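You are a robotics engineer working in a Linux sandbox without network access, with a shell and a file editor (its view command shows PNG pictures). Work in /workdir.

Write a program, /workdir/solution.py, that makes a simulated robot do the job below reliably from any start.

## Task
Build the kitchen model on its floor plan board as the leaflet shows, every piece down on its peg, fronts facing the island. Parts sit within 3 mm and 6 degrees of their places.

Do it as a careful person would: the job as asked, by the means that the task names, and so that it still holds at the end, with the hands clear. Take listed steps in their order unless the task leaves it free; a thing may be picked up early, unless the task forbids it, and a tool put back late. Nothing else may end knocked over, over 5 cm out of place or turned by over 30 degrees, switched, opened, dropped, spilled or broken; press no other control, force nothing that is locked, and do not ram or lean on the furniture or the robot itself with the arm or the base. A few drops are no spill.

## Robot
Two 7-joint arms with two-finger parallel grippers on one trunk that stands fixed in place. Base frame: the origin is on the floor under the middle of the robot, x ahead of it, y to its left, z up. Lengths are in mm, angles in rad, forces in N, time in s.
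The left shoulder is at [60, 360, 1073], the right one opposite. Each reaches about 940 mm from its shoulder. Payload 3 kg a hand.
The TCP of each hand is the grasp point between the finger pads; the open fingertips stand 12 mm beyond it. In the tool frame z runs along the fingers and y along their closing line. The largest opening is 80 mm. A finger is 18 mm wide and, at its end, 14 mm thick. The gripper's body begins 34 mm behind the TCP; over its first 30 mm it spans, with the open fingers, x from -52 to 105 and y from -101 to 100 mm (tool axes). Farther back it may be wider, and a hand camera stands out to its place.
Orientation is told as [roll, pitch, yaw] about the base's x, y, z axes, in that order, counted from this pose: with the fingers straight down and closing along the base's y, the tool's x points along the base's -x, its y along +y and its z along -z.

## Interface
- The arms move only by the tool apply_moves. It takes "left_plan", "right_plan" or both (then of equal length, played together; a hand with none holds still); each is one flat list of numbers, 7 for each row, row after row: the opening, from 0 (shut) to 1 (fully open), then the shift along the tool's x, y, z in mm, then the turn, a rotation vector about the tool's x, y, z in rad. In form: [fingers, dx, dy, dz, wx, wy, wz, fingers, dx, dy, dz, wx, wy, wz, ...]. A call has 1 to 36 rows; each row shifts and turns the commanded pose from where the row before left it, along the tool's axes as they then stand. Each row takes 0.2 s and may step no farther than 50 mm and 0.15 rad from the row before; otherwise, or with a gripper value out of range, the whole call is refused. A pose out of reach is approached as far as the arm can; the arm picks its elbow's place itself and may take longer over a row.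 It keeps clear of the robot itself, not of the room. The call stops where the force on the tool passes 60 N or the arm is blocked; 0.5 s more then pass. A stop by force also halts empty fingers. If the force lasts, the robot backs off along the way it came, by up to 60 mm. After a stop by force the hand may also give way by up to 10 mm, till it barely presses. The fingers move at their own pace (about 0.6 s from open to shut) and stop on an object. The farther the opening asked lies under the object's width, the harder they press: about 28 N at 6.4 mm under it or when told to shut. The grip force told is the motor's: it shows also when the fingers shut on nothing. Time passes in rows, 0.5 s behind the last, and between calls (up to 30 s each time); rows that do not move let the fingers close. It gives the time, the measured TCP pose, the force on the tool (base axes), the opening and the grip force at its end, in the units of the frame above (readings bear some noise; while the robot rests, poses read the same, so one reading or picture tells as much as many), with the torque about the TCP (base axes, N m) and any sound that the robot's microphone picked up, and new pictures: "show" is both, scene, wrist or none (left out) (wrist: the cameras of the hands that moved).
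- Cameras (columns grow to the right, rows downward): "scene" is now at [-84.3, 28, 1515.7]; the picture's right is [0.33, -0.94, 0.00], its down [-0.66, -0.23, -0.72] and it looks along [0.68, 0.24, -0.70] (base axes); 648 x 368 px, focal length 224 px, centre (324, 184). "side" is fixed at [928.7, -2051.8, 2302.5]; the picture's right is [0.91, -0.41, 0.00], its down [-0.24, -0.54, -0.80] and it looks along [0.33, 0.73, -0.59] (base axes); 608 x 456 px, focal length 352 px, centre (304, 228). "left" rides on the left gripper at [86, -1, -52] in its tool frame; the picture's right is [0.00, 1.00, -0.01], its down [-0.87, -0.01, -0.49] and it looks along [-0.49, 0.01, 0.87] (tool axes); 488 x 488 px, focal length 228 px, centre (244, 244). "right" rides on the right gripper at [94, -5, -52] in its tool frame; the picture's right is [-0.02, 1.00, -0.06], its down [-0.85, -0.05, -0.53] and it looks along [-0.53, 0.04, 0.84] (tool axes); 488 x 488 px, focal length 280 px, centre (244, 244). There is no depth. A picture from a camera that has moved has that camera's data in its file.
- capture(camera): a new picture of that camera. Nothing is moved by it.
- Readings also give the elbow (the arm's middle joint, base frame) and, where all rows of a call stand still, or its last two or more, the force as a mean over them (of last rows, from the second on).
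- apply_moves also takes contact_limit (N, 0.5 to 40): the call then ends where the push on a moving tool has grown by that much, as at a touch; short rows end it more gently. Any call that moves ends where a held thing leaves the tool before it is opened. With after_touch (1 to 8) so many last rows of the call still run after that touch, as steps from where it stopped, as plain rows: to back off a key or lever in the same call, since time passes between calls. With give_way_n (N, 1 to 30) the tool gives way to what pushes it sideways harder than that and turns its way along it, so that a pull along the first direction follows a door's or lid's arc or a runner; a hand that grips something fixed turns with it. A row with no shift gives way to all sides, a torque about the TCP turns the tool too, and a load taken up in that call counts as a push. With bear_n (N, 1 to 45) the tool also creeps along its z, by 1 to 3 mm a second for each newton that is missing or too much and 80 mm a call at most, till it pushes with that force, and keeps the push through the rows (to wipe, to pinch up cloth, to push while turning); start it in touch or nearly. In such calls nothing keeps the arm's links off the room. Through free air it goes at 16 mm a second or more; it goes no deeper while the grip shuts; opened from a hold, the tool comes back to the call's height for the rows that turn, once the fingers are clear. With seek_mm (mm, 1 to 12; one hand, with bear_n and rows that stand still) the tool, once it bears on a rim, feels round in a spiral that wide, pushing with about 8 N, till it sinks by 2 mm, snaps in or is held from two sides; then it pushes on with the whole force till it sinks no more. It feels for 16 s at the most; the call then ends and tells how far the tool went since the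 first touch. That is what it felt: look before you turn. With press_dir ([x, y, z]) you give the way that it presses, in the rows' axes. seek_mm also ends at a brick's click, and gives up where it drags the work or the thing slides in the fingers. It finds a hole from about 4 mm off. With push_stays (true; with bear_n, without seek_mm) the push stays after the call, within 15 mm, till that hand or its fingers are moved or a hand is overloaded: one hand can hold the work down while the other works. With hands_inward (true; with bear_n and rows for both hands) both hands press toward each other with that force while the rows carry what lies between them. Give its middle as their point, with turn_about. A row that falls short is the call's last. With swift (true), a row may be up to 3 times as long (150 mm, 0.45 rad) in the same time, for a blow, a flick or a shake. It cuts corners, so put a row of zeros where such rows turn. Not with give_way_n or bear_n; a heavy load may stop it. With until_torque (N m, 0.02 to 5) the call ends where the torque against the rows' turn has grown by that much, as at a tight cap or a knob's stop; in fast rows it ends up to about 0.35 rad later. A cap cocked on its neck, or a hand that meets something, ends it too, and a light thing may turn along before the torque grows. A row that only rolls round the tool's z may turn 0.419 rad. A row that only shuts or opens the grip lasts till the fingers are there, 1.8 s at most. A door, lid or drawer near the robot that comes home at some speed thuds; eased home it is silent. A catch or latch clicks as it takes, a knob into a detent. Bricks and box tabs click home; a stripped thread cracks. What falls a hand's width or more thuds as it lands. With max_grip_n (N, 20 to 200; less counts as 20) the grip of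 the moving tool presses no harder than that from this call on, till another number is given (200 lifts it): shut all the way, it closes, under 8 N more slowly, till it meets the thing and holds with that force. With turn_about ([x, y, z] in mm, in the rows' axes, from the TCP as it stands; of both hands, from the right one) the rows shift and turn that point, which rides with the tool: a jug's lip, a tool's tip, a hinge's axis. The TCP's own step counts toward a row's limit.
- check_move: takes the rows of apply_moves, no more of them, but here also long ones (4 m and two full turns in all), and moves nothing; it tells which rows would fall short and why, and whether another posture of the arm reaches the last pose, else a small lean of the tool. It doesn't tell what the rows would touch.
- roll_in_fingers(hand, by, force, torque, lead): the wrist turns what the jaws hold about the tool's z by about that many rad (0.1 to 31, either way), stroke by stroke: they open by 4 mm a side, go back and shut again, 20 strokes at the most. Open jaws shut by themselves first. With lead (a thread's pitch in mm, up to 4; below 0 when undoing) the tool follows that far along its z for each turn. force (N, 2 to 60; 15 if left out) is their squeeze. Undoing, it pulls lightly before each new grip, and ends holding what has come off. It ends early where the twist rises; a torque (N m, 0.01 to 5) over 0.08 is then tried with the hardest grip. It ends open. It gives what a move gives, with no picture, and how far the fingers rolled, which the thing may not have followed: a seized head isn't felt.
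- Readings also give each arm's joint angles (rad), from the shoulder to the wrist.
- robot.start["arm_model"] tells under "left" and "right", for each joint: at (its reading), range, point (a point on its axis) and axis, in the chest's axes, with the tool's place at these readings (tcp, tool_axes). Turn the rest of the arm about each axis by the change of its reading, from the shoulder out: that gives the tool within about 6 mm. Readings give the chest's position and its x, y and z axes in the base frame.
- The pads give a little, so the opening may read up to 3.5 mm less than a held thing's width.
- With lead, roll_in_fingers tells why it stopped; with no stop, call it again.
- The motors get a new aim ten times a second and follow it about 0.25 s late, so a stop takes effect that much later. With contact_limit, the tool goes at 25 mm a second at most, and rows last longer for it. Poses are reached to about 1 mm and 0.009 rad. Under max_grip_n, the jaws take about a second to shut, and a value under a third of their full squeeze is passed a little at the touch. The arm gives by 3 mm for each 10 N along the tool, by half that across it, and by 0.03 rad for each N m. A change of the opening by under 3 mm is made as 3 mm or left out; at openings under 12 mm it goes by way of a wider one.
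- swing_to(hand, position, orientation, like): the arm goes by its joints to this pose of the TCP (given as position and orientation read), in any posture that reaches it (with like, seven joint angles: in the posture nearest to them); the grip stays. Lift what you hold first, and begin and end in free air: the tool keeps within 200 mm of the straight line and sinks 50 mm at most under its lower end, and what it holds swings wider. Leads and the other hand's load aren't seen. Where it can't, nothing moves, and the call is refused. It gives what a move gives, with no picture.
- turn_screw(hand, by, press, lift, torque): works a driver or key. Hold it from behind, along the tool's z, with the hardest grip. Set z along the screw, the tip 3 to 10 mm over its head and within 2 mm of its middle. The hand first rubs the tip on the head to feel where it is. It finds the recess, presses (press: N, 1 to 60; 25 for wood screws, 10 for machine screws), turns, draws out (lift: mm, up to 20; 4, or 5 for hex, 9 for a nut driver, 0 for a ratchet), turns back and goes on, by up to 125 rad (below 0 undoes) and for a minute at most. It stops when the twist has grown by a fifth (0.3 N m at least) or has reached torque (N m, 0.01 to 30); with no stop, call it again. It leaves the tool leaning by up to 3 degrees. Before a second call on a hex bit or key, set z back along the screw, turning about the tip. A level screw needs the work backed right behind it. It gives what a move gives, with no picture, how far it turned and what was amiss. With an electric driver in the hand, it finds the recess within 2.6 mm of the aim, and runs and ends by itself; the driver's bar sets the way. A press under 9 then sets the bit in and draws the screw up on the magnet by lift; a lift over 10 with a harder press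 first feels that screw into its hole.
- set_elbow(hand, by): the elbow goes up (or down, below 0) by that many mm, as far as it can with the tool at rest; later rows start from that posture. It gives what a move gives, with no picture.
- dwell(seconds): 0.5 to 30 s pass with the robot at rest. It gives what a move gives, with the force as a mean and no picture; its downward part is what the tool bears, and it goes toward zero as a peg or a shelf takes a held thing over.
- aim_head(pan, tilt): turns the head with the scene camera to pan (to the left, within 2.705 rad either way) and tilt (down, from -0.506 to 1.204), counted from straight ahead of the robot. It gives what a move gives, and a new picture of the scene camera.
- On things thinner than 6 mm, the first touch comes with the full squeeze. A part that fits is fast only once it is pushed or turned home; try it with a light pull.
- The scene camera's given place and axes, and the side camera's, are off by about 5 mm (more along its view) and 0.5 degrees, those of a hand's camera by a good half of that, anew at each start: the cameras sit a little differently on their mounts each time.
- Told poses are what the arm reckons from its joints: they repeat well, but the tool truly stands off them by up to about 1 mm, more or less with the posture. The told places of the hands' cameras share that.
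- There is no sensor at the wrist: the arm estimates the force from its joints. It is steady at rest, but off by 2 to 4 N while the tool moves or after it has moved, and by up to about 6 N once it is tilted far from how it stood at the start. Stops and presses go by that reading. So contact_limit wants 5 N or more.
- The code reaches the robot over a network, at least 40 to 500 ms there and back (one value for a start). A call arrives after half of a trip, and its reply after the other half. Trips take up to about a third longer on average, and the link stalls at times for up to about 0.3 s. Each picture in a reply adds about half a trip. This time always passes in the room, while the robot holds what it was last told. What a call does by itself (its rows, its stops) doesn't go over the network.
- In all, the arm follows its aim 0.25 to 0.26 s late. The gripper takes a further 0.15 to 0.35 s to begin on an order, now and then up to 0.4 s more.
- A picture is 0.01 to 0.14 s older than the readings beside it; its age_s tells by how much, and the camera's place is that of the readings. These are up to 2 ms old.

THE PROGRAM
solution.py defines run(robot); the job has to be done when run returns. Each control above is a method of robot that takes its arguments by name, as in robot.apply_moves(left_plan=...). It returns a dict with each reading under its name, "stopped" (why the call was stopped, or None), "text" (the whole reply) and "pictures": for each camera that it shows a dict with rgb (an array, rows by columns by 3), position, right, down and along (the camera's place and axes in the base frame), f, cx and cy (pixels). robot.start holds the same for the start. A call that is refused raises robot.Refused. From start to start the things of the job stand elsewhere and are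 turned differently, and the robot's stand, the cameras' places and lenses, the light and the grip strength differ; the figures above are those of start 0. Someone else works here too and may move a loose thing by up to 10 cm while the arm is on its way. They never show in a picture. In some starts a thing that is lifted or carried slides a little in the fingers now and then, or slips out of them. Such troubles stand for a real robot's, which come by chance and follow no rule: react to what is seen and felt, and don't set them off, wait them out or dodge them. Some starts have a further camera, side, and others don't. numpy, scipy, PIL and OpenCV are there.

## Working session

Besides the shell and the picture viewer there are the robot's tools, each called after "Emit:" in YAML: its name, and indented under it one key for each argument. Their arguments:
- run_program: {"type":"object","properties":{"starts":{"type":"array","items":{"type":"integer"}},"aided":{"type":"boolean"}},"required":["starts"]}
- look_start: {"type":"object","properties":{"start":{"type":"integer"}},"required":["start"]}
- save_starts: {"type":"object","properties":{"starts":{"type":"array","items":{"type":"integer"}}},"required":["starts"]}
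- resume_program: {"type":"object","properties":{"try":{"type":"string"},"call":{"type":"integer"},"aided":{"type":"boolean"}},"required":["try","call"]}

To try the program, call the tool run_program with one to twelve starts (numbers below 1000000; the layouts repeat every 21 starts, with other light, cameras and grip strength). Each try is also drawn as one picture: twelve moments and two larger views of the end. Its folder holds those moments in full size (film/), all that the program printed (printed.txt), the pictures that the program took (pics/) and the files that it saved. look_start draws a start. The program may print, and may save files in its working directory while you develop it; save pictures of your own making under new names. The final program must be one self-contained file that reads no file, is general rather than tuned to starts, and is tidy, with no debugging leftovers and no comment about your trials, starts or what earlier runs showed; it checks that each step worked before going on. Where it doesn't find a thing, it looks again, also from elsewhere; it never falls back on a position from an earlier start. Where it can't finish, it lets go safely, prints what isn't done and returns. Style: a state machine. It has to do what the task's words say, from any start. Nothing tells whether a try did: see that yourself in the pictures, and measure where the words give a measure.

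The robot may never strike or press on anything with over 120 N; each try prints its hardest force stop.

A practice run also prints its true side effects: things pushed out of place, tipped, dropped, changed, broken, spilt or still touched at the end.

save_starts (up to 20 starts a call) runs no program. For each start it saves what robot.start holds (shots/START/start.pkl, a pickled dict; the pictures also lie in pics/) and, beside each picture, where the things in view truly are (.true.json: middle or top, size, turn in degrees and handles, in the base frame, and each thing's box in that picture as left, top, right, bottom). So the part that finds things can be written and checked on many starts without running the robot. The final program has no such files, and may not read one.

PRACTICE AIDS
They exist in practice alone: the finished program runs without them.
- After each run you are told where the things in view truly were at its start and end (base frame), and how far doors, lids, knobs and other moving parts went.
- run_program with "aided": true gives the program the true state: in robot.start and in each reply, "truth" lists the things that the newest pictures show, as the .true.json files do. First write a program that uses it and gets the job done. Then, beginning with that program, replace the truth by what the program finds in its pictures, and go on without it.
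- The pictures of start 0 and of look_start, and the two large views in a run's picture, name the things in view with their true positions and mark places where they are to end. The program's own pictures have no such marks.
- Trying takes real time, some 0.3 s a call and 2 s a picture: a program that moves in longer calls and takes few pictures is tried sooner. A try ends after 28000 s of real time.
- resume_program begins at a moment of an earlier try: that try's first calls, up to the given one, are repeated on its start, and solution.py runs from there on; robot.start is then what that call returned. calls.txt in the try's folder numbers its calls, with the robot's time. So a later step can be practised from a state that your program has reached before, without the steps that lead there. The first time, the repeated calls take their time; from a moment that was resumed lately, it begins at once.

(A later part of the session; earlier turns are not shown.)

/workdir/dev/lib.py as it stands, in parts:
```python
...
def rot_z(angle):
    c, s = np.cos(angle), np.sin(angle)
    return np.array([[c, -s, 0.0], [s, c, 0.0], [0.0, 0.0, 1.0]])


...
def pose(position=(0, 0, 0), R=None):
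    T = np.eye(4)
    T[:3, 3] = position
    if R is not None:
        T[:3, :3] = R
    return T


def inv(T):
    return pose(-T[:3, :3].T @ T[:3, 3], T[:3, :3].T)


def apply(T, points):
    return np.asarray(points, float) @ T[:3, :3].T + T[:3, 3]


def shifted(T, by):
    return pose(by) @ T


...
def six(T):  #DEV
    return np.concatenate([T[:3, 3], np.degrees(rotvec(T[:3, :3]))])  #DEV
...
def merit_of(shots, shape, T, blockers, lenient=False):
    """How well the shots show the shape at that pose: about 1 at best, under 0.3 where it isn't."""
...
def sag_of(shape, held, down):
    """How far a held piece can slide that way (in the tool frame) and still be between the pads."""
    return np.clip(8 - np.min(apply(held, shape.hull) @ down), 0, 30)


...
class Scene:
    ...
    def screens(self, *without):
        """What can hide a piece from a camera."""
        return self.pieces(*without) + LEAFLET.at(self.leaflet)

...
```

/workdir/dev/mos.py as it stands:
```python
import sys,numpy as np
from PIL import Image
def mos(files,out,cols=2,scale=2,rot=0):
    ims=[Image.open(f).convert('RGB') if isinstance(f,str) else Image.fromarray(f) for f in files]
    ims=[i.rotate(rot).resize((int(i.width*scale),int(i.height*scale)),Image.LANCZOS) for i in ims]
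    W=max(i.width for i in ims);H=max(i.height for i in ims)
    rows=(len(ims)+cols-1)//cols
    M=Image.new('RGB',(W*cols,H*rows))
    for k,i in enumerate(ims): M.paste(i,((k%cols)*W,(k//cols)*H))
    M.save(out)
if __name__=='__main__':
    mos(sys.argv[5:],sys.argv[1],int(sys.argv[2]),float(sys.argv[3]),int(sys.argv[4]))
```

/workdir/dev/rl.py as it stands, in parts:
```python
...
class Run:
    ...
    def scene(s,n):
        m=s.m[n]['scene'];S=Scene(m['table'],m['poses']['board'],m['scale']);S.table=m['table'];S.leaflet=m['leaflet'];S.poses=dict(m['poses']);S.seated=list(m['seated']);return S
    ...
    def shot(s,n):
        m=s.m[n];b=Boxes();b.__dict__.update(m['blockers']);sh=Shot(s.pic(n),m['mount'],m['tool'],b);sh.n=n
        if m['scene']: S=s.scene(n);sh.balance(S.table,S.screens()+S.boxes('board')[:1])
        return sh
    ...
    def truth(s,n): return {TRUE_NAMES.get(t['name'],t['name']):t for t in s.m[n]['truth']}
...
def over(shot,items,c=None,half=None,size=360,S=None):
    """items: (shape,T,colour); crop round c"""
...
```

View /tmp/m.png

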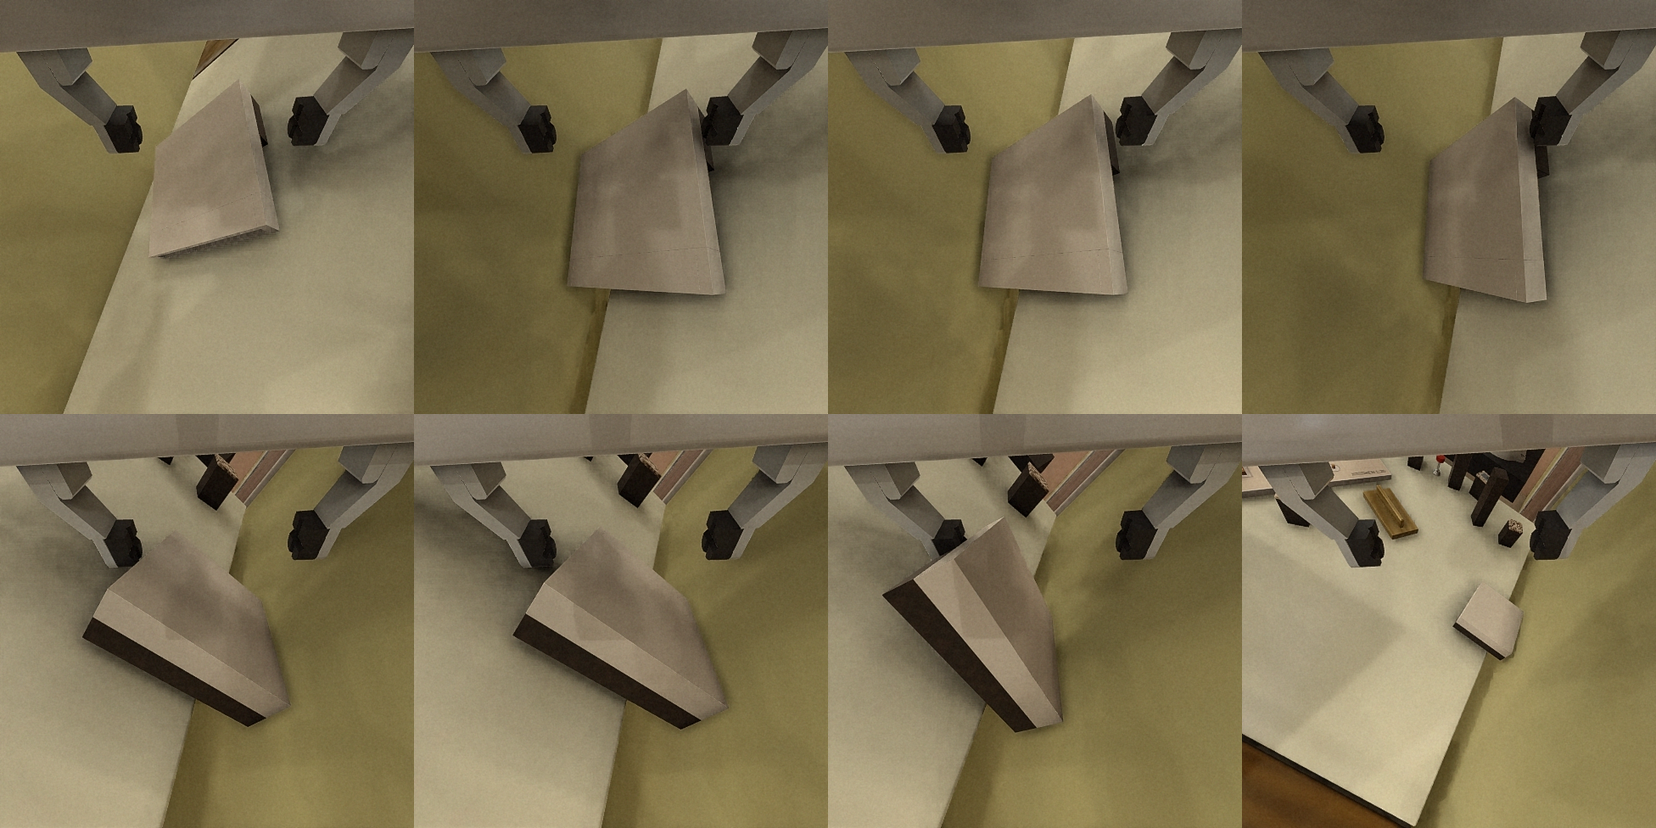

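```bash
cd /workdir/runs; for s in 22 26 29 34 35 20 21; do echo "=== $s"; grep  "TRUE moved\|stroke wiped\|^tipping\|== SHOVE" 019_start$s/log.txt | awk '/== SHOVE/{n++} n<1||1' | sed 's/np.float64//g; s/stroke wiped.*want/   want/' | awk '{print} /== SHOVE/{c++; if (c>=1 && "'$s'"!="26") exit; if (c>=2) exit}' | cut -c1-130; done
```

```text
=== 22
tipping 8.689 ('slide', (2.9), (3.2), (2.6)) ('fridge',)
  TRUE moved fridge [681.0, 326.0, 806.0] -> [579.0, 13.0, 856.0] 130.0 -> -120.0 tilt 0
  TRUE moved fridge [579.0, 13.0, 856.0] -> [579.0, 13.0, 819.0] -120.0 -> -120.0 tilt 0
tipping 8.689 ('slide', (2.9), (3.2), (2.6)) ()
  TRUE moved wall [856.0, 388.0, 773.0] -> [856.0, 387.0, 771.0] -168.0 -> -170.0 tilt 90
   want [819.69 535.21 764.36] -83.827
  TRUE moved wall [856.0, 387.0, 771.0] -> [826.0, 531.0, 765.0] -170.0 -> -91.0 tilt 90
  TRUE moved wall [826.0, 531.0, 765.0] -> [829.0, 531.0, 761.0] -91.0 -> -91.0 tilt 78
tipping 3.337 ('scoop', 1, 43, 665) ()
== SHOVE t=343.0
=== 26
tipping 6.447 ('slide', (3.7), (0.4), (2.4)) ()
  TRUE moved wall [847.0, 544.0, 747.0] -> [846.0, 544.0, 748.0] -111.0 -> -111.0 tilt 90
   want [845.9  583.83 747.23] -89.296
  TRUE moved wall [846.0, 544.0, 748.0] -> [844.0, 569.0, 748.0] -111.0 -> -102.0 tilt 90
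  TRUE moved wall [844.0, 569.0, 748.0] -> [845.0, 569.0, 746.0] -102.0 -> -102.0 tilt 85
tipping 5.319 ('slide', (3.7), (0.1), (1.5)) ()
  TRUE moved wall [845.0, 569.0, 747.0] -> [845.0, 569.0, 748.0] -102.0 -> -103.0 tilt 90
   want [845.9  583.83 747.23] -89.296
  TRUE moved wall [845.0, 569.0, 748.0] -> [845.0, 572.0, 748.0] -103.0 -> -100.0 tilt 90
  TRUE moved wall [845.0, 572.0, 748.0] -> [845.0, 574.0, 744.0] -100.0 -> -100.0 tilt 78
tipping 4.613 ('slide', (2.9), (0.3), (1.5)) ('oven', 'pantry')
  TRUE moved oven [693.0, 589.0, 788.0] -> [772.0, 121.0, 838.0] 168.0 -> 61.0 tilt 0
  TRUE moved oven [772.0, 121.0, 838.0] -> [773.0, 121.0, 801.0] 61.0 -> 61.0 tilt 0
tipping 4.613 ('slide', (2.9), (0.3), (1.5)) ('pantry',)
  TRUE moved pantry [621.0, 490.0, 788.0] -> [555.0, 400.0, 825.0] 44.0 -> 60.0 tilt 0
  TRUE moved pantry [555.0, 400.0, 825.0] -> [556.0, 400.0, 788.0] 60.0 -> 60.0 tilt 0
tipping 4.613 ('slide', (2.9), (0.3), (1.5)) ()
  TRUE moved wall [845.0, 574.0, 744.0] -> [847.0, 574.0, 748.0] -100.0 -> -100.0 tilt 90
   want [815.59 608.46 747.23] -89.296
  TRUE moved wall [847.0, 574.0, 748.0] -> [825.0, 605.0, 748.0] -100.0 -> -91.0 tilt 90
  TRUE moved wall [825.0, 605.0, 748.0] -> [826.0, 606.0, 744.0] -91.0 -> -91.0 tilt 78
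tipping 2.894 ('scoop', 1, 46, 666) ()
== SHOVE t=516.7
  TRUE moved wall [826.0, 606.0, 744.0] -> [826.0, 611.0, 744.0] -91.0 -> -91.0 tilt 78
tipping 5.183 ('slide', (3.1), (0.2), (1.8)) ()
   want [785.59 608.09 747.23] 90.704
  TRUE moved wall [826.0, 611.0, 744.0] -> [801.0, 609.0, 748.0] -91.0 -> -90.0 tilt 90
  TRUE moved wall [801.0, 609.0, 748.0] -> [803.0, 610.0, 744.0] -90.0 -> -90.0 tilt 78
tipping 5.992 ('scoop', 1, 43, 644) ()
== SHOVE t=614.4
=== 29
tipping 8.667 ('slide', (3.2), (2.5), (3.0)) ()
  TRUE moved wall [908.0, 471.0, 752.0] -> [906.0, 474.0, 755.0] 3.0 -> 5.0 tilt 90
   want [774.83 639.29 755.15] 93.215
  TRUE moved wall [906.0, 474.0, 755.0] -> [776.0, 636.0, 755.0] 5.0 -> 95.0 tilt 89
  TRUE moved wall [776.0, 636.0, 755.0] -> [771.0, 636.0, 752.0] 95.0 -> 95.0 tilt 78
tipping 3.035 ('scoop', 1, 45, 697) ()
== SHOVE t=287.3
=== 34
tipping 6.265 ('slide', (4.1), (2.0), (0.1)) ('dishwasher',)
  TRUE moved dishwasher [653.0, 430.0, 767.0] -> [670.0, 218.0, 791.0] -126.0 -> -60.0 tilt 0
  TRUE moved dishwasher [670.0, 218.0, 791.0] -> [670.0, 218.0, 767.0] -60.0 -> -60.0 tilt 0
tipping 6.265 ('slide', (4.1), (2.0), (0.1)) ()
  TRUE moved wall [637.0, 336.0, 763.0] -> [636.0, 337.0, 766.0] -169.0 -> -172.0 tilt 90
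   want [679.45 464.33 759.35] 89.733
  TRUE moved wall [636.0, 337.0, 766.0] -> [669.0, 463.0, 759.0] -172.0 -> 99.0 tilt 90
  TRUE moved wall [669.0, 463.0, 759.0] -> [666.0, 463.0, 757.0] 99.0 -> 99.0 tilt 78
tipping 4.011 ('scoop', 1, 93, 571) ()
== SHOVE t=424.7
=== 35
tipping 4.611 ('slide', (4.1), (0.4), (0.1)) ()
  TRUE moved wall [814.0, 454.0, 745.0] -> [814.0, 453.0, 746.0] -172.0 -> -172.0 tilt 90
   want [845.88 498.5  746.12] -92.311
  TRUE moved wall [814.0, 453.0, 746.0] -> [847.0, 495.0, 746.0] -172.0 -> -93.0 tilt 90
  TRUE moved wall [847.0, 495.0, 746.0] -> [850.0, 496.0, 743.0] -93.0 -> -93.0 tilt 78
tipping 4.148 ('slide', (4.1), (0.0), (0.0)) ()
tipping 4.111 ('slide', (4.1), (0.0), (0.0)) ()
  TRUE moved wall [850.0, 496.0, 743.0] -> [853.0, 499.0, 746.0] -92.0 -> -89.0 tilt 90
   want [845.88 498.5  746.12] -92.311
  TRUE moved wall [852.0, 500.0, 746.0] -> [853.0, 501.0, 743.0] -89.0 -> -89.0 tilt 78
tipping 4.173 ('slide', (4.1), (0.0), (0.0)) ()
  TRUE moved wall [853.0, 501.0, 743.0] -> [853.0, 502.0, 744.0] -89.0 -> -87.0 tilt 84
  TRUE moved wall [853.0, 502.0, 744.0] -> [857.0, 500.0, 746.0] -87.0 -> -91.0 tilt 90
   want [845.88 498.5  746.12] -92.311
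  TRUE moved wall [857.0, 500.0, 746.0] -> [853.0, 497.0, 746.0] -91.0 -> -94.0 tilt 91
  TRUE moved wall [853.0, 497.0, 746.0] -> [853.0, 496.0, 743.0] -94.0 -> -94.0 tilt 78
tipping 4.703 ('slide', (2.9), (0.3), (1.5)) ()
tipping 4.703 ('slide', (2.9), (0.3), (1.5)) ()
  TRUE moved wall [853.0, 496.0, 743.0] -> [857.0, 499.0, 745.0] -94.0 -> -91.0 tilt 89
  TRUE moved wall [857.0, 499.0, 745.0] -> [862.0, 500.0, 746.0] -91.0 -> -89.0 tilt 90
   want [848.1  553.46 746.12] -92.311
  TRUE moved wall [862.0, 500.0, 746.0] -> [855.0, 556.0, 746.0] -89.0 -> -87.0 tilt 90
  TRUE moved wall [855.0, 556.0, 746.0] -> [860.0, 557.0, 743.0] -87.0 -> -87.0 tilt 78
tipping 3.112 ('scoop', 1, 35, 686) ()
== SHOVE t=535.3
=== 20
tipping 4.889 ('slide', (4.0), (0.7), (0.1)) ('island',)
  TRUE moved island [714.0, 449.0, 770.0] -> [826.0, 343.0, 795.0] 163.0 -> 30.0 tilt 0
  TRUE moved island [826.0, 343.0, 795.0] -> [827.0, 343.0, 770.0] 30.0 -> 30.0 tilt 0
tipping 4.889 ('slide', (4.0), (0.7), (0.1)) ()
   want [732.78 456.96 764.24] -95.516
  TRUE moved wall [700.0, 353.0, 764.0] -> [740.0, 378.0, 764.0] 171.0 -> -165.0 tilt 90
  TRUE moved island [827.0, 343.0, 770.0] -> [837.0, 345.0, 770.0] 30.0 -> 24.0 tilt 0
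  TRUE moved wall [740.0, 378.0, 764.0] -> [740.0, 375.0, 761.0] -165.0 -> -165.0 tilt 78
tipping 4.344 ('slide', (3.1), (0.7), (0.5)) ('island',)
  TRUE moved island [837.0, 345.0, 770.0] -> [622.0, -46.0, 807.0] 24.0 -> -30.0 tilt 1
  TRUE moved island [622.0, -46.0, 807.0] -> [622.0, -47.0, 770.0] -30.0 -> -30.0 tilt 0
tipping 4.344 ('slide', (3.1), (0.7), (0.5)) ()
  TRUE moved wall [740.0, 375.0, 761.0] -> [742.0, 374.0, 764.0] -165.0 -> -163.0 tilt 90
   want [738.07 511.71 764.24] -95.516
  TRUE moved wall [742.0, 374.0, 764.0] -> [762.0, 472.0, 761.0] -163.0 -> -130.0 tilt 79
tipping 4.127 ('slide', (3.1), (0.3), (0.8)) ()
  TRUE moved wall [762.0, 472.0, 761.0] -> [763.0, 472.0, 762.0] -130.0 -> -128.0 tilt 83
  TRUE moved wall [763.0, 472.0, 762.0] -> [765.0, 472.0, 764.0] -128.0 -> -127.0 tilt 90
   want [797.79 505.94 764.24] -95.516
  TRUE moved wall [765.0, 472.0, 764.0] -> [777.0, 483.0, 764.0] -127.0 -> -119.0 tilt 89
  TRUE moved wall [777.0, 483.0, 764.0] -> [780.0, 481.0, 761.0] -119.0 -> -119.0 tilt 78
tipping 4.334 ('slide', (3.5), (0.1), (0.7)) ()
  TRUE moved wall [780.0, 481.0, 761.0] -> [781.0, 482.0, 762.0] -119.0 -> -118.0 tilt 84
  TRUE moved wall [781.0, 482.0, 762.0] -> [783.0, 482.0, 764.0] -118.0 -> -117.0 tilt 90
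   want [765.53 483.94 764.24] -95.516
  TRUE moved wall [783.0, 482.0, 764.0] -> [778.0, 485.0, 764.0] -117.0 -> -108.0 tilt 90
  TRUE moved wall [778.0, 485.0, 764.0] -> [780.0, 484.0, 761.0] -108.0 -> -108.0 tilt 78
tipping 4.34 ('slide', (3.5), (0.2), (0.6)) ()
  TRUE moved wall [780.0, 484.0, 761.0] -> [781.0, 485.0, 764.0] -108.0 -> -106.0 tilt 90
   want [825.25 478.17 764.24] -95.516
  TRUE moved wall [781.0, 485.0, 764.0] -> [799.0, 483.0, 761.0] -106.0 -> -98.0 tilt 79
tipping 3.466 ('scoop', 1, 66, 618) ()
== SHOVE t=644.0
=== 21
tipping 20.755 ('slide', (3.8), (12.3), (4.7)) ('oven', 'pantry')
  TRUE moved oven [704.0, 479.0, 789.0] -> [734.0, 73.0, 837.0] 151.0 -> -120.0 tilt 0
  TRUE moved oven [734.0, 73.0, 837.0] -> [735.0, 73.0, 801.0] -120.0 -> -120.0 tilt 0
tipping 20.755 ('slide', (3.8), (12.3), (4.7)) ('pantry',)
  TRUE moved pantry [741.0, 589.0, 789.0] -> [616.0, -231.0, 825.0] 173.0 -> 2.0 tilt 0
  TRUE moved pantry [616.0, -231.0, 825.0] -> [617.0, -229.0, 789.0] 2.0 -> 1.0 tilt 0
tipping 20.755 ('slide', (3.8), (12.3), (4.7)) ()
  TRUE moved wall [794.0, 398.0, 764.0] -> [796.0, 397.0, 765.0] 55.0 -> 56.0 tilt 90
   want [781.45 619.53 751.88] 96.707
  TRUE moved wall [796.0, 397.0, 765.0] -> [867.0, 478.0, 750.0] 56.0 -> 57.0 tilt 87
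tipping 5.983 ('slide', (3.6), (1.3), (1.1)) ('microwave',)
  TRUE moved microwave [691.0, 633.0, 789.0] -> [647.0, 32.0, 799.0] 80.0 -> -31.0 tilt 1
  TRUE moved microwave [647.0, 32.0, 799.0] -> [651.0, 40.0, 789.0] -31.0 -> -31.0 tilt 0
tipping 5.983 ('slide', (3.6), (1.3), (1.1)) ()
   want [724.78 587.69 751.88] 96.707
  TRUE moved wall [868.0, 478.0, 751.0] -> [726.0, 586.0, 751.0] 56.0 -> 96.0 tilt 89
  TRUE moved wall [726.0, 586.0, 751.0] -> [720.0, 587.0, 748.0] 96.0 -> 96.0 tilt 78
tipping 3.554 ('scoop', 1, 69, 650) ()
== SHOVE t=472.8
```

```bash
cd /workdir/dev; sed -n '240,268p;507,548p' ../runs/019_start21/log.txt | cut -c1-190 | grep -v "swing\|refit\|certain\|review\|^\[\]"
```

```text
closed 29.3 29.168 [-0.5  0.   0.6]
== CARRY t=364.8
  TRUE moved microwave [691.0, 633.0, 789.0] -> [647.0, 32.0, 799.0] 80.0 -> -31.0 tilt 1
  pic 235 left
held 0.271 [-0.    0.3  -0.   -0.07  0.01  0.08] 0.701 [18.41  0.   21.84  0.    2.35  0.  ] 29.322
slid H [18.4 21.8  2.4]
  ERR microwave [ 0.8 -1.9  0.2] yaw 0.9 tilt 2.5 1
  ERR board [ 0.3 -0.2  0.4] yaw -0.3 tilt 0.0 0
== SET_DOWN t=375.2
press [ 0.04  0.36  0.45  0.05  0.23 -0.06] [1.3 1.4 1.3] stopped in row 6 (left hand): the force on the tool changed by as much as was asked; the commanded pose now lies on the row's line, 
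== RELEASE t=378.2
  TRUE moved microwave [647.0, 32.0, 799.0] -> [651.0, 40.0, 789.0] -31.0 -> -31.0 tilt 0
  pic 240 left
  presence microwave 0.209 39 0.777
doubt microwave 0.209
released microwave [-0.28  0.2   0.   -0.   -0.    0.01]
  ERR microwave [-4.3 -8.6  0.8] yaw 1.0 tilt 0.0 0
== CHOOSE t=382.2
== SEARCH t=382.2
  pic 244 left
  pic 250 left
  pic 253 left
  pic 256 left
  pic 260 left
  pic 263 left
closed 29.2 29.168 [0.  0.7 1.4]
== CARRY t=669.5
  TRUE moved wall [724.0, 523.0, 784.0] -> [800.0, 249.0, 856.0] 60.0 -> -66.0 tilt 0
  pic 444 left
held 0.309 [-0.04 -0.03 -0.06 -0.08 -0.05 -0.12] 0.488 [-4.54  0.    9.55  0.   -4.97  0.  ] 17.725
slid H [-4.5  9.5 -5. ]
base board [-1.15  0.05  0.    0.    0.    0.01] [  0.8 693. ]
  ERR wall [-4.1  9.6 -3.8] yaw -0.5 tilt 4.9 0
  ERR board [-0.3  0.8  0.4] yaw -0.3 tilt 0.0 0
  TRUE moved wall [800.0, 249.0, 856.0] -> [795.0, 261.0, 826.0] -66.0 -> -66.0 tilt 5
  pic 447 left
held 0.396 [-0.05 -0.18  0.1  -0.11  0.01  0.01] 0.561 [-1.85  0.    0.43  0.   -9.74  0.  ] 22.643
slid L [-1.9  0.4 -9.7]
== CARRY t=676.4
  TRUE moved wall [795.0, 261.0, 826.0] -> [796.0, 261.0, 853.0] -66.0 -> -66.0 tilt 5
  pic 450 left
held 0.43 [-0.07 -0.12  0.09 -0.02  0.   -0.1 ] 0.549 [-4.73  0.    1.5   0.   -6.94  0.  ] 19.45
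slid H [-4.7  1.5 -6.9]
base board [ 0.07 -0.09  0.    0.    0.    0.02] [  0.79 728.  ]
  ERR wall [-1.6  2.2  4.6] yaw -0.5 tilt 6.9 5
  ERR board [-0.3  0.7  0.4] yaw -0.3 tilt 0.0 0
TROUBLE CARRY the left arm was stopped (stopped in row 5 (left hand): the force on the tool changed by as much as was asked; the commanded pose now lies on the row's line, as far along as th
== RECOVER t=680.2
== CARRY t=681.3
  TRUE moved wall [796.0, 261.0, 853.0] -> [870.0, 327.0, 836.0] -66.0 -> -30.0 tilt 11
  pic 456 left
held 0.547 [-0.21  0.06  0.14 -0.35 -0.13  0.04] 0.581 [ 1.32  0.   -0.27  0.   -1.76  0.  ] 3.032
  ERR wall [-1.8  0.8  4.5] yaw -0.3 tilt 0.6 11
  ERR board [-0.3  0.7  0.4] yaw -0.3 tilt 0.0 0
== SET_DOWN t=683.9
press [-6.74  0.26 -8.66  0.39 -0.97  0.59] [ 1.3 -0.8  1.4] stopped in row 3 (left hand): the force on the tool changed by as much as was asked; the commanded pose now lies on the row's lin
press [-6.55  0.21 -8.54  0.27 -0.97  0.4 ] [ 0.6 -0.2  2.5] stopped in row 5 (left hand): the force on the tool changed by as much as was asked; the commanded pose now lies on the row's lin
== RELEASE t=689.5
  TRUE moved wall [870.0, 327.0, 836.0] -> [871.0, 326.0, 789.0] -30.0 -> -30.0 tilt 0
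  pic 462 left
released wall [ 3.56  0.06  0.    0.   -0.   -0.33]
  ERR wall [-0.   0.4  0.8] yaw -0.3 tilt 0.0 0
== CHOOSE t=693.5
== SEARCH t=693.5
  pic 466 left
  pic 469 left
  pic 472 left
```

```bash
cd /workdir/dev; cat rl.py; cat src/01_dev.py; sed -n 1,297p src/20_edges.py
```

```text
"""load a run's shots"""
from lib import *
import pickle,glob
from PIL import Image
from mos import mos
class Run:
    def __init__(s,name):
        s.d=sorted(glob.glob('/workdir/runs/'+name))[-1];f=open(s.d+'/shots.pkl','rb');s.start=pickle.load(f);s.m={}
        try:
            while 1: m=pickle.load(f);s.m[m['n']]=m
        except (EOFError,pickle.UnpicklingError): pass
        fs=sorted((f for f in glob.glob(s.d+'/pics/*.png') if not f.split('/')[-1].startswith('000_')),key=lambda f:int(f.split('/')[-1].split('_')[0]));s.f=dict(zip(s.m,fs[2:]))
    def scene(s,n):
        m=s.m[n]['scene'];S=Scene(m['table'],m['poses']['board'],m['scale']);S.table=m['table'];S.leaflet=m['leaflet'];S.poses=dict(m['poses']);S.seated=list(m['seated']);return S
    def pic(s,n):
        m=s.m[n];T=m['told']
        return dict(rgb=np.array(Image.open(s.f[n]).convert('RGB')),position=T[:3,3],right=T[:3,0],down=T[:3,1],along=T[:3,2],f=m['f'],cx=m['centre'][0]+.5,cy=m['centre'][1]+.5)
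    def shot(s,n):
        m=s.m[n];b=Boxes();b.__dict__.update(m['blockers']);sh=Shot(s.pic(n),m['mount'],m['tool'],b);sh.n=n
        if m['scene']: S=s.scene(n);sh.balance(S.table,S.screens()+S.boxes('board')[:1])
        return sh
    def ns(s,a=0,b=1e9): return [n for n in s.m if a<=n<=b]
    def shots(s,a,b): return [s.shot(n) for n in s.ns(a,b)]
    def truth(s,n): return {TRUE_NAMES.get(t['name'],t['name']):t for t in s.m[n]['truth']}
    def capture(s,camera):
        n=[n for n in s.m if s.m[n]['cam']==camera][0];p=s.pic(n)
        R=Rotation.from_euler("xyz",s.start[camera+"_orientation"]).as_matrix()@FINGERS_DOWN
        T=pose(s.start[camera+'_position'],R)@inv(s.m[n]['tool']);p['position']=apply(T,p['position'])
        for k in('right','down','along'):p[k]=T[:3,:3]@p[k]
        return dict(pictures={camera:p})
    def arms(s): return [Arm(s,h) for h in HANDS]
def over(shot,items,c=None,half=None,size=360,S=None):
    """items: (shape,T,colour); crop round c"""
    if c is None: p=shot.centre;r=244
    else: p=shot.project(np.array(c,float));r=half*shot.f/apply(inv(shot.camera),c)[2]
    k=size/2/r;M=np.array([[k,0,size/2-k*p[0]],[0,k,size/2-k*p[1]]])
    im=cv2.warpAffine(shot.rgb,M,(size,size),flags=cv2.INTER_CUBIC)
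    for shape,T,col,*bl in items:
        for q in outline_in(shot,shape,T,bl[0] if bl else Boxes())[2]: cv2.circle(im,tuple(np.int32(np.round((q-p)*k+size/2)).tolist()),1,col,-1)
    im=im[::-1,::-1].copy();cv2.putText(im,str(getattr(shot,'n','')),(3,14),0,.5,(255,255,0));return im
def show(R,ns,name=None,half=60,size=360,cols=4,draw=True,c=None):
    ims=[]
    for n in ns:
        S=R.scene(n);sh=R.shot(n)
        it=[(S.kit[k],T,(0,255,0) if k==name else (0,160,255),S.screens(k)) for k,T in S.poses.items() if draw and (k==name or draw==2)]
        ims.append(over(sh,it,c if c is not None else S.middle(name) if name in S.poses else None,half,size))
    mos(ims,'/tmp/o.png',cols,1)
def recal(R):
    """replace the mounts by the present calibration"""
    import lib
    shots=[R.shot(n) for n in R.ns()[4:16]];S=R.scene(R.ns()[5]);M={h:np.zeros(6) for h in HANDS}
    for s in shots: s.mount=M[R.m[s.n]['cam']]
    B,sc=fit_board(shots,S.board,S.scale,(8,6,4));B,sc=fit_board(shots,B,sc,CALIBRATION_REACHES,list(M.values()))
    for m in R.m.values(): m['mount']=M[m['cam']]
    return B,sc
import sys, time, pickle  #DEV
np.set_printoptions(precision=2, suppress=True, linewidth=200)  #DEV
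CAP = 2700; LOG = [sys.stdout]; SPY = [None]  #DEV
def log(*a):  #DEV
    print(*[np.round(x, 3) if isinstance(x, (float, np.floating)) or (isinstance(x, tuple) and x and isinstance(x[0], float)) else x for x in a], file=LOG[0], flush=True)  #DEV
def six(T):  #DEV
    return np.concatenate([T[:3, 3], np.degrees(rotvec(T[:3, :3]))])  #DEV
TRUE_NAMES={"corner block":"corner","narrow cabinet block":"narrow cabinet","drawer block":"drawers","dishwasher block":"dishwasher","sink block":"sink","wide cabinet block":"wide cabinet","microwave block":"microwave","fridge block":"fridge","oven block":"oven","pantry block":"pantry","cupboard wall block":"wall","island block":"island","model island slab":"slab","hob block":"hob","model bowl piece":"bowl","model stool piece":"stool","peg rest":"rest","floor plan board":"board"}  #DEV
class Spy:  #DEV
    def __init__(s, r): s.r = r; s.T = {}; s.now = []; s.n = 0; s.file = open('shots.pkl', 'wb'); s.note(r.start); pickle.dump({k: v for k, v in r.start.items() if k != 'pictures'}, s.file)  #DEV
    def note(s, rep):  #DEV
        if rep.get('pictures'): s.now = rep.get('truth', [])  #DEV
        for t in rep.get('truth', []) if rep.get('pictures') else []:  #DEV
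            n = TRUE_NAMES.get(t['name'])  #DEV
            if n and n != 'stool':  #DEV
                o = s.T.get(n); s.T[n] = t  #DEV
                if o and (np.linalg.norm(np.subtract(o['centre'], t['centre'])) > 2.5 or abs(o['tilt'] - t['tilt']) > 3): log('  TRUE moved', n, o['centre'], '->', t['centre'], o['yaw'], '->', t['yaw'], 'tilt', t['tilt'])  #DEV
    def __getattr__(s, k):  #DEV
        v = getattr(s.r, k)  #DEV
        if k in ('start', 'Refused'): return v  #DEV
        def f(**kw):  #DEV
            s.n += 1; rep = v(**kw); s.note(rep); s.cam = kw.get('camera'); return rep  #DEV
        return f  #DEV
def spy(robot):  #DEV
    LOG[0] = open('log.txt', 'w'); SPY[0] = Spy(robot); return SPY[0]  #DEV
def record(scene, shot):  #DEV
    s = SPY[0]  #DEV
    if s: log('  pic', s.n, s.cam); pickle.dump(dict(n=s.n, cam=s.cam, told=shot.told, f=shot.f, centre=shot.centre, mount=shot.mount.copy(), tool=shot.tool, blockers=shot.blockers.__dict__, truth=s.now, scene=scene and dict(table=scene.table, scale=scene.scale, leaflet=scene.leaflet, poses=dict(scene.poses), seated=list(scene.seated))), s.file); s.file.flush()  #DEV
def compare(scene, names):  #DEV
    s = SPY[0]  #DEV
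    for n in names if s else ():  #DEV
        ts = [t for t in s.now if TRUE_NAMES.get(t['name']) == 'stool'] if n in STOOLS else [s.T[n]] if n in s.T else []  #DEV
        if ts and n in scene.poses:  #DEV
            c = scene.middle(n); t = min(ts, key=lambda t: np.linalg.norm(c - t['centre'])); m = turns_alike(n)  #DEV
            log('  ERR' if t in s.now else '  err(old)', n, (c - t['centre']).round(1), 'yaw', round(np.degrees(wrap((yaw_of(scene.poses[n]) - np.radians(t['yaw'])) * m) / m) * (m < 3), 1), 'tilt', round(np.degrees(np.arccos(min(1, scene.poses[n][2, 2]))), 1), t['tilt'])  #DEV
def report():  #DEV
    import resource; log('cpu', time.process_time(), resource.getrusage(0).ru_maxrss // 1024)  #DEV


# ---------------------------------------------------------------- pictures and edge fitting

class Shot:
    """A picture of a hand camera. `mount` is that camera's calibration, shared by all its shots."""

    def __init__(self, picture, mount, tool, blockers):
        self.rgb, self.mount, self.tool, self.blockers = np.asarray(picture["rgb"]), mount, tool, blockers
        u, _, v = np.linalg.svd(np.array([picture["right"], picture["down"], picture["along"]], float).T)
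        self.told = pose(picture["position"], u @ v)
        self.f, self.centre = picture["f"], np.array([picture["cx"] - 0.5, picture["cy"] - 0.5])
        self.white = np.percentile(self.rgb[::8, ::8], 60, axis=(0, 1))
        self._channels, self._likeness = {}, {}

    @property
    def camera(self):
        return self.told @ pose(self.mount[:3], rot(self.mount[3:6]))

    @property
    def eye(self):
        return self.camera[:3, 3]

    def unscreened(self):
        """The same shot, for looking at the hand itself."""
        shot = copy.copy(self)
        shot.blockers = Boxes()
        return shot

    def project(self, points, camera=None):
        local = apply(inv(self.camera if camera is None else camera), points)
        return self.centre + self.f * local[..., :2] / np.maximum(local[..., 2:], 1e-3)

    def rays(self, pixels):
        local = (np.asarray(pixels, float) - self.centre) / self.f
        return np.concatenate([local, np.ones_like(local[..., :1])], -1) @ self.camera[:3, :3].T

    def on_plane(self, pixels, height):
        rays = self.rays(pixels)
        return self.eye + rays * (height - self.eye[2]) / np.minimum(rays[..., 2:], -1e-3)

    def frames(self, pixels, border=3):
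        return np.all((pixels > border) & (pixels < np.array(self.rgb.shape[1::-1]) - 1 - border), -1)

    def sees(self, points, blockers=Boxes(), border=3):
        seen = self.frames(self.project(points), border)
        seen[seen] = ~(self.blockers + blockers).hide(self.eye, points[seen])
        return seen

    def channel(self, name, pixels):
        """The colour, brightness, woodiness or redness at these pixels."""
        if name == "colour":
            return np.float32(sample(self.rgb, pixels))
        step = np.float32(0.01 if name == "grey" else 0.0002)
        if name not in self._channels:
            r, g, b = cv2.split(cv2.GaussianBlur(self.rgb / np.float32(self.white), (0, 0), 0.6))
            image = self.rgb.mean(2) if name == "grey" else (r - b) / (r + b + 0.2) if name == "wood" else r - g
            self._channels[name] = np.int16(image / step)
        return step * sample(self._channels[name], pixels)

    def balance(self, table, blockers):
        """Takes the table's colour in this picture for white."""
        x, y = np.array(TABLE_SIZE) / 2
        pixels = np.mgrid[4:self.rgb.shape[1]:8, 4:self.rgb.shape[0]:8].reshape(2, -1).T
        points = self.on_plane(pixels, table[2, 3])
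        seen = np.all(np.abs(apply(inv(table), points)[:, :2]) < [x, y], 1) & self.sees(points, blockers)
        if seen.sum() > 100:
            self.white = np.percentile(self.rgb[pixels[seen, 1], pixels[seen, 0]], 62, axis=0)
            self._channels, self._likeness = {}, {}
        return self

    def likeness(self, tone, pixels):
        """How much these pixels look like a surface of that tone, from 0 to 1."""
        if tone not in self._likeness:
            r, g, b = cv2.split(cv2.GaussianBlur(np.float32(self.rgb / self.white), (0, 0), 0.7))
            grey, red = (r + g + b) / 3, ramp((r - g) / (r + g + 0.2), 0.2, 0.3)
            if tone == "stone":
                image = speckle(grey)
            elif tone == "near stone":
                image = np.maximum(speckle(grey), cv2.resize(speckle(cv2.pyrDown(grey)), grey.shape[::-1]))
            elif tone == "wood":
                image = ramp((r - b) / (r + b + 0.2), 0.08, 0.16) * ramp(r, 0.3, 0.45) * (1 - red)
            elif tone == "red":
                image = red
            elif tone == "blue":
                image = ramp((b - r) / (r + b + 0.2), 0.1, 0.22)
            else:
                image = ramp(grey, 0.65, 0.42) if tone == "dark" else ramp(grey, 0.35, 0.55)
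            self._likeness[tone] = np.uint8(255 * image + 0.5)
        return sample(self._likeness[tone], pixels) / np.float32(255)

    def free_of(self, boxes):
        """A mask of the pixels that show neither the hand nor one of the boxes."""
        mask = np.pad(np.ones(np.array(self.rgb.shape[:2]) - 6, np.uint8), 3)
        corners = (self.blockers + boxes).corners()
        ahead = apply(inv(self.camera), corners)[..., 2].max(1) > 5
        for outline in np.clip(self.project(corners[ahead]), -2e4, 2e4):
            cv2.fillConvexPoly(mask, cv2.convexHull(np.int32(np.round(outline))), 0)
        return mask


def sample(image, pixels):
    """Bilinear values of an image at an array of pixels."""
    flat = np.clip(pixels, -9, 9999).reshape(-1, 2).astype(np.float32)
    padded = np.concatenate([flat, np.zeros((512 - len(flat) % 512, 2), np.float32)]).reshape(-1, 512, 2)
    values = cv2.remap(image, padded, None, cv2.INTER_LINEAR, borderMode=cv2.BORDER_REPLICATE)
    return values.reshape((-1,) + image.shape[2:])[:len(flat)].reshape(pixels.shape[:-1] + image.shape[2:])


def speckle(grey):
    """How speckled a picture is at each pixel, from 0 to 1."""
    grain = np.sqrt(np.abs(cv2.cornerMinEigenVal(np.log(grey + 0.25), 5)))
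    return ramp(cv2.GaussianBlur(grain, (0, 0), 1.5), 0.018, 0.04)


def edge_response(shot, tone, pixels, normals, offsets):
    """How much the picture looks like the edge of that tone at each offset along the outward normals.

    The offsets step by half a pixel. A response over 1 is a clear edge.
    """
    wide = np.concatenate([offsets[0] + np.arange(-4, 0) / 2, offsets, offsets[-1] + np.arange(1, 5) / 2])
    sideways = (np.arange(-4, 5.0) if tone == "stone" else np.arange(-1, 2.0))[:, None, None, None] * (normals[:, None, ::-1] * [1, -1])
    name = {"dark": "grey", "line": "grey", "wood": "wood", "red": "red"}.get(tone, "colour")
    lines = shot.channel(name, pixels[:, None] + wide[:, None] * normals[:, None] + sideways)
    if tone == "stone":
        busy = np.linalg.norm(lines[:, :, 2:] - lines[:, :, :-2], axis=3).mean(0)
        return (busy[:, 3:-3] - 1.5 * busy[:, 6:]) / (0.04 * lines.mean((0, 2, 3))[:, None] + 2)
    profile = lines.mean(0)
    step = profile[:, 5:-3] - profile[:, 3:-5]
    if tone == "line":
        sides = np.minimum(profile[:, 7:-1], profile[:, 1:-7]) * 0.5 + (profile[:, 7:-1] + profile[:, 1:-7]) * 0.25
        return (sides - profile[:, 4:-4]) / (0.06 * profile.mean(1, keepdims=True) + 2)
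    if tone == "dark":
        inside = ndimage.uniform_filter1d(profile[:, :-8], 3, axis=1)
        return step / (0.08 * profile.max(1, keepdims=True) + 4) * (inside < 0.72 * profile[:, 8:] + 0.1 * step)
    if name == "colour":
        return np.linalg.norm(step, axis=2) / (0.04 * profile.mean((1, 2))[:, None] + 4)
    return -step / 0.035


def find_edges(shot, tone, pixels, normals, reach):
    """Offsets along the normals of the best edges within reach, and which were found at all."""
    offsets = np.arange(-np.ceil(reach * 2) - 1, np.ceil(reach * 2) + 2) / 2
    response = edge_response(shot, tone, pixels, normals, offsets)
    before, here, after = response[:, :-2], response[:, 1:-1], response[:, 2:]
    peaks = (here >= before) & (here > after) & (here > 1)
    merit = peaks * np.sqrt(np.abs(here)) * np.exp(-0.5 * (offsets[1:-1] / reach) ** 2)
    best = np.arange(len(pixels)), merit.argmax(1)
    bend = np.minimum(before[best] - 2 * here[best] + after[best], -1e-6)
    return offsets[1:-1][best[1]] + np.clip(0.25 * (before[best] - after[best]) / bend, -0.25, 0.25), peaks[best]


def outline_in(shot, shape, T, blockers):
    """The shape's visible edge samples in a shot: own points, tones, pixels and outward normals."""
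    eye = apply(inv(T), shot.eye)
    points, tangents, inwards, tones = shape.outline(eye)
    world = apply(T, points)
    seen = shot.sees(world, blockers, 4)
    seen[seen] = ~shape.cores.hide(eye, points[seen])
    points, tones, world = points[seen], tones[seen], world[seen]
    pixels, ahead, inside = shot.project(
        np.array([world, world + tangents[seen] @ T[:3, :3].T, world + inwards[seen] @ T[:3, :3].T]))
    normals = unit((ahead - pixels)[:, ::-1] * [1, -1])
    normals[np.sum(normals * (inside - pixels), 1) > 0] *= -1
    return points, tones, pixels, normals


class Match:
    """The edges of a shape that were found in one shot."""

    def __init__(self, shot, shape, T, blockers, reach):
        points, tones, pixels, normals = outline_in(shot, shape, T, blockers)
        offsets, found = np.zeros(len(points)), np.zeros(len(points), bool)
        for tone in set(tones):
            pick = tones == tone
            offsets[pick], found[pick] = find_edges(shot, tone, pixels[pick], normals[pick], reach)
        self.shot, self.expected = shot, len(points)
        self.points, self.normals, self.offsets = points[found], normals[found], offsets[found]
        self.targets = np.sum(pixels * normals, 1)[found] + self.offsets
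        self.unseen = tones[~found], (pixels + 3 * normals)[~found]

    def due(self, lenient):
        """How many edges ought to show. Leniently, none is due before a background of its own tone."""
        tones, beyond = self.unseen
        return self.expected - sum(np.sum(self.shot.likeness(tone, beyond[tones == tone]) > 0.5)
                                   for tone in ("dark", "stone") if lenient and tone in tones)

    def errors(self, T, camera=None):
        return np.sum(self.shot.project(apply(T, self.points), camera) * self.normals, 1) - self.targets


def robust_solve(errors, x, spread, width, rounds=3):
    """Gauss-Newton with a redescending loss of that width (px) and a prior of that spread around zero."""
    free = np.flatnonzero(spread)
    x = np.array(x, float)
    now = errors(x)
    slopes = np.array([(errors(x + 1e-3 * spread[i] * np.eye(len(x))[i]) - now) / 1e-3 for i in free]).T
    for _ in range(rounds):
        weights = 2.0 / (1 + (now / width) ** 2) ** 2
        normal = slopes.T @ (slopes * weights[:, None]) + np.eye(len(free))
        step = -np.linalg.solve(normal, slopes.T @ (weights * now) + x[free] / spread[free])
        x[free] += step * spread[free]
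        now = now + slopes @ step
    return x


def agreement(shots, shape, T, blockers=Boxes(), slack=1.2, lenient=False):
    """The share of a shape's visible edges that the shots show at that pose, and how many are visible."""
    matches = [Match(shot, shape, T, blockers, slack) for shot in shots]
    expected = sum(m.due(lenient) for m in matches)
    return sum(np.sum(np.abs(m.offsets) < slack) for m in matches) / max(expected, 1), expected


def skin_likeness(shots, shape, T, blockers):
    """How far the shape's visible faces have their tones at that pose, from 0 to 1."""
    values = [[0.5]]
    for shot in shots:
        eye = apply(inv(T), shot.eye)
        points, normals = shape.skin[:, 0], shape.skin[:, 1]
        world = apply(T, points)
        seen = (np.sum(unit(eye - points) * normals, 1) > 0.25) & shot.sees(world, blockers)
        seen[seen] = ~shape.cores.hide(eye, points[seen])
        for tone in set(shape.skin_tones[seen]):
            near = tone == "stone" and np.linalg.norm(eye - shape.middle) < 0.65 * shot.f
            values.append(shot.likeness("near stone" if near else tone, shot.project(world[seen & (shape.skin_tones == tone)])))
    return np.concatenate(values).mean()


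def front_likeness(shots, shape, T, blockers):
    """The correlation of the shape's front with the shots, and how well that front is in view (0 to 1)."""
    if shape.marks is None:
        return 0.0, 0.0
    points, normal, light = shape.marks
    world, total, weights = apply(T, points), 0.0, 1e-6
    for shot in shots:
        ray = shot.eye - world.mean(0)
        facing = unit(ray) @ T[:3, :3] @ normal
        if facing > 0.2:
            seen = shot.sees(world, blockers)
            if min(seen[light > 0].mean(), seen[light == 0].mean()) > 0.45:
                grey = shot.channel("grey", shot.project(world[seen])) / shot.white.mean()
                weight = (facing * shot.f / np.linalg.norm(ray)) ** 2
                total += weight * np.cov(grey, light[seen])[0, 1] / (np.hypot(grey.std(), 0.02) * light[seen].std())
                weights += weight
    return total / weights, min(1.0, weights / 0.15)


def front_missing(shots, shape, T, blockers):
    """Whether the shots have a good view of where the front should be, and don't show it."""
    likeness, in_view = front_likeness(shots, shape, T, blockers)
    return in_view > 0.8 and likeness < 0.12


def merit_of(shots, shape, T, blockers, lenient=False):
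    """How well the shots show the shape at that pose: about 1 at best, under 0.3 where it isn't."""
    matches = [Match(shot, shape, T, blockers, 2.0) for shot in shots]
    edges = sum(np.exp(-0.5 * m.offsets ** 2).sum() for m in matches) / (sum(m.due(lenient) for m in matches) + 8)
    likeness, in_view = front_likeness(shots, shape, T, blockers)
    return edges * ramp(skin_likeness(shots, shape, T, blockers), 0.3, 0.85) * (
        1 + 0.7 * in_view * (min(likeness, 0.8) - 0.5))


def fit_pose(shots, shape, T, blockers, spread, reaches=(6, 3, 1.5), frame=None):
    """Moves a shape onto its edges in the shots.

    spread tells how far it may be off: three shifts along and three turns about the axes of the
    frame, which else stands upright in the shape's middle. What has no spread is held.
    """
    frame = pose(apply(T, shape.middle)) if frame is None else frame
    own = inv(frame) @ T

    def moved(x):
        return frame @ pose(x[:3], rot(x[3:])) @ own

    x = np.zeros(6)
    for reach in reaches:
        matches = [m for m in (Match(shot, shape, moved(x), blockers, reach) for shot in shots) if len(m.points)]
        if not matches:
            break
        cameras = [m.shot.camera for m in matches]

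        def errors(x):
            placed = moved(x)
            return np.concatenate([m.errors(placed, camera) for m, camera in zip(matches, cameras)])

        x = robust_solve(errors, x, np.array(spread, float), max(0.5 * reach, 0.7))
    return moved(x)


def share_in_view(shot, shape, T, blockers):
    """The share of a shape's outline that nothing hides from the shot."""
    return len(outline_in(shot, shape, T, blockers)[0]) / max(1, len(shape.outline(apply(inv(T), shot.eye))[0]))


def slack_of(shot, point, distance=2.5):
    """That distance at the point, in pixels."""
    return distance * shot.f / np.linalg.norm(shot.eye - point)
```

```bash
cd /workdir/dev; python3 - <<'EOF'
from rl import *
R=Run('019_start21');ims=[]
for n in (444,447,450,456):
    S=R.scene(n);sh=R.shot(n);t=R.truth(n)['wall'];k=S.kit['wall'];print(t)
    T=pose(R=rot_z(np.radians(t['yaw'])));T=shifted(T,t['centre']-apply(T,k.middle))
    held=inv(sh.tool)@S.poses['wall']
    print(n,six(inv(sh.tool)@T@inv(held)),merit_of([sh],k,T,S.screens('wall')),'down',-sh.tool[2,:3],sag_of(k,held,-sh.tool[2,:3]))
    ims.append(over(sh,[(k,S.poses['wall'],(0,255,0)),(k,T,(255,0,0))],None,None,600))
mos(ims,'/tmp/o.png',2,1)
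EOF
```

```text
{'name': 'cupboard wall block', 'centre': [800.0, 249.0, 856.0], 'size': [95.0, 29.0, 105.0], 'yaw': -66.0, 'tilt': 0, 'foot_top_z': [803.0, 908.0]}
444 [-18.27  -0.4   14.    -0.46  -0.05  -0.29] 0.3380578282730669 down [0.71 0.   0.71] 30.0
{'name': 'cupboard wall block', 'centre': [795.0, 261.0, 826.0], 'size': [95.0, 29.0, 105.0], 'yaw': -66.0, 'tilt': 5, 'foot_top_z': [769.0, 882.0]}
447 [-10.04  -0.43   4.87  -0.26  -0.18  -0.44] 0.2655490928702456 down [ 0.64 -0.    0.77] 27.046814940042
{'name': 'cupboard wall block', 'centre': [796.0, 261.0, 853.0], 'size': [95.0, 29.0, 105.0], 'yaw': -66.0, 'tilt': 5, 'foot_top_z': [796.0, 909.0]}
450 [-9.91  0.29  5.18 -0.26 -0.06 -0.44] 0.4076122792174361 down [ 0.64 -0.    0.77] 27.032139892771905
{'name': 'cupboard wall block', 'centre': [870.0, 327.0, 836.0], 'size': [95.0, 29.0, 105.0], 'yaw': -30.0, 'tilt': 11, 'foot_top_z': [775.0, 897.0]}
456 [ 0.47 -0.18  4.64 -0.45  0.46 -0.07] 0.46476315347956315 down [0.55 0.01 0.83] 29.156769344333263
```

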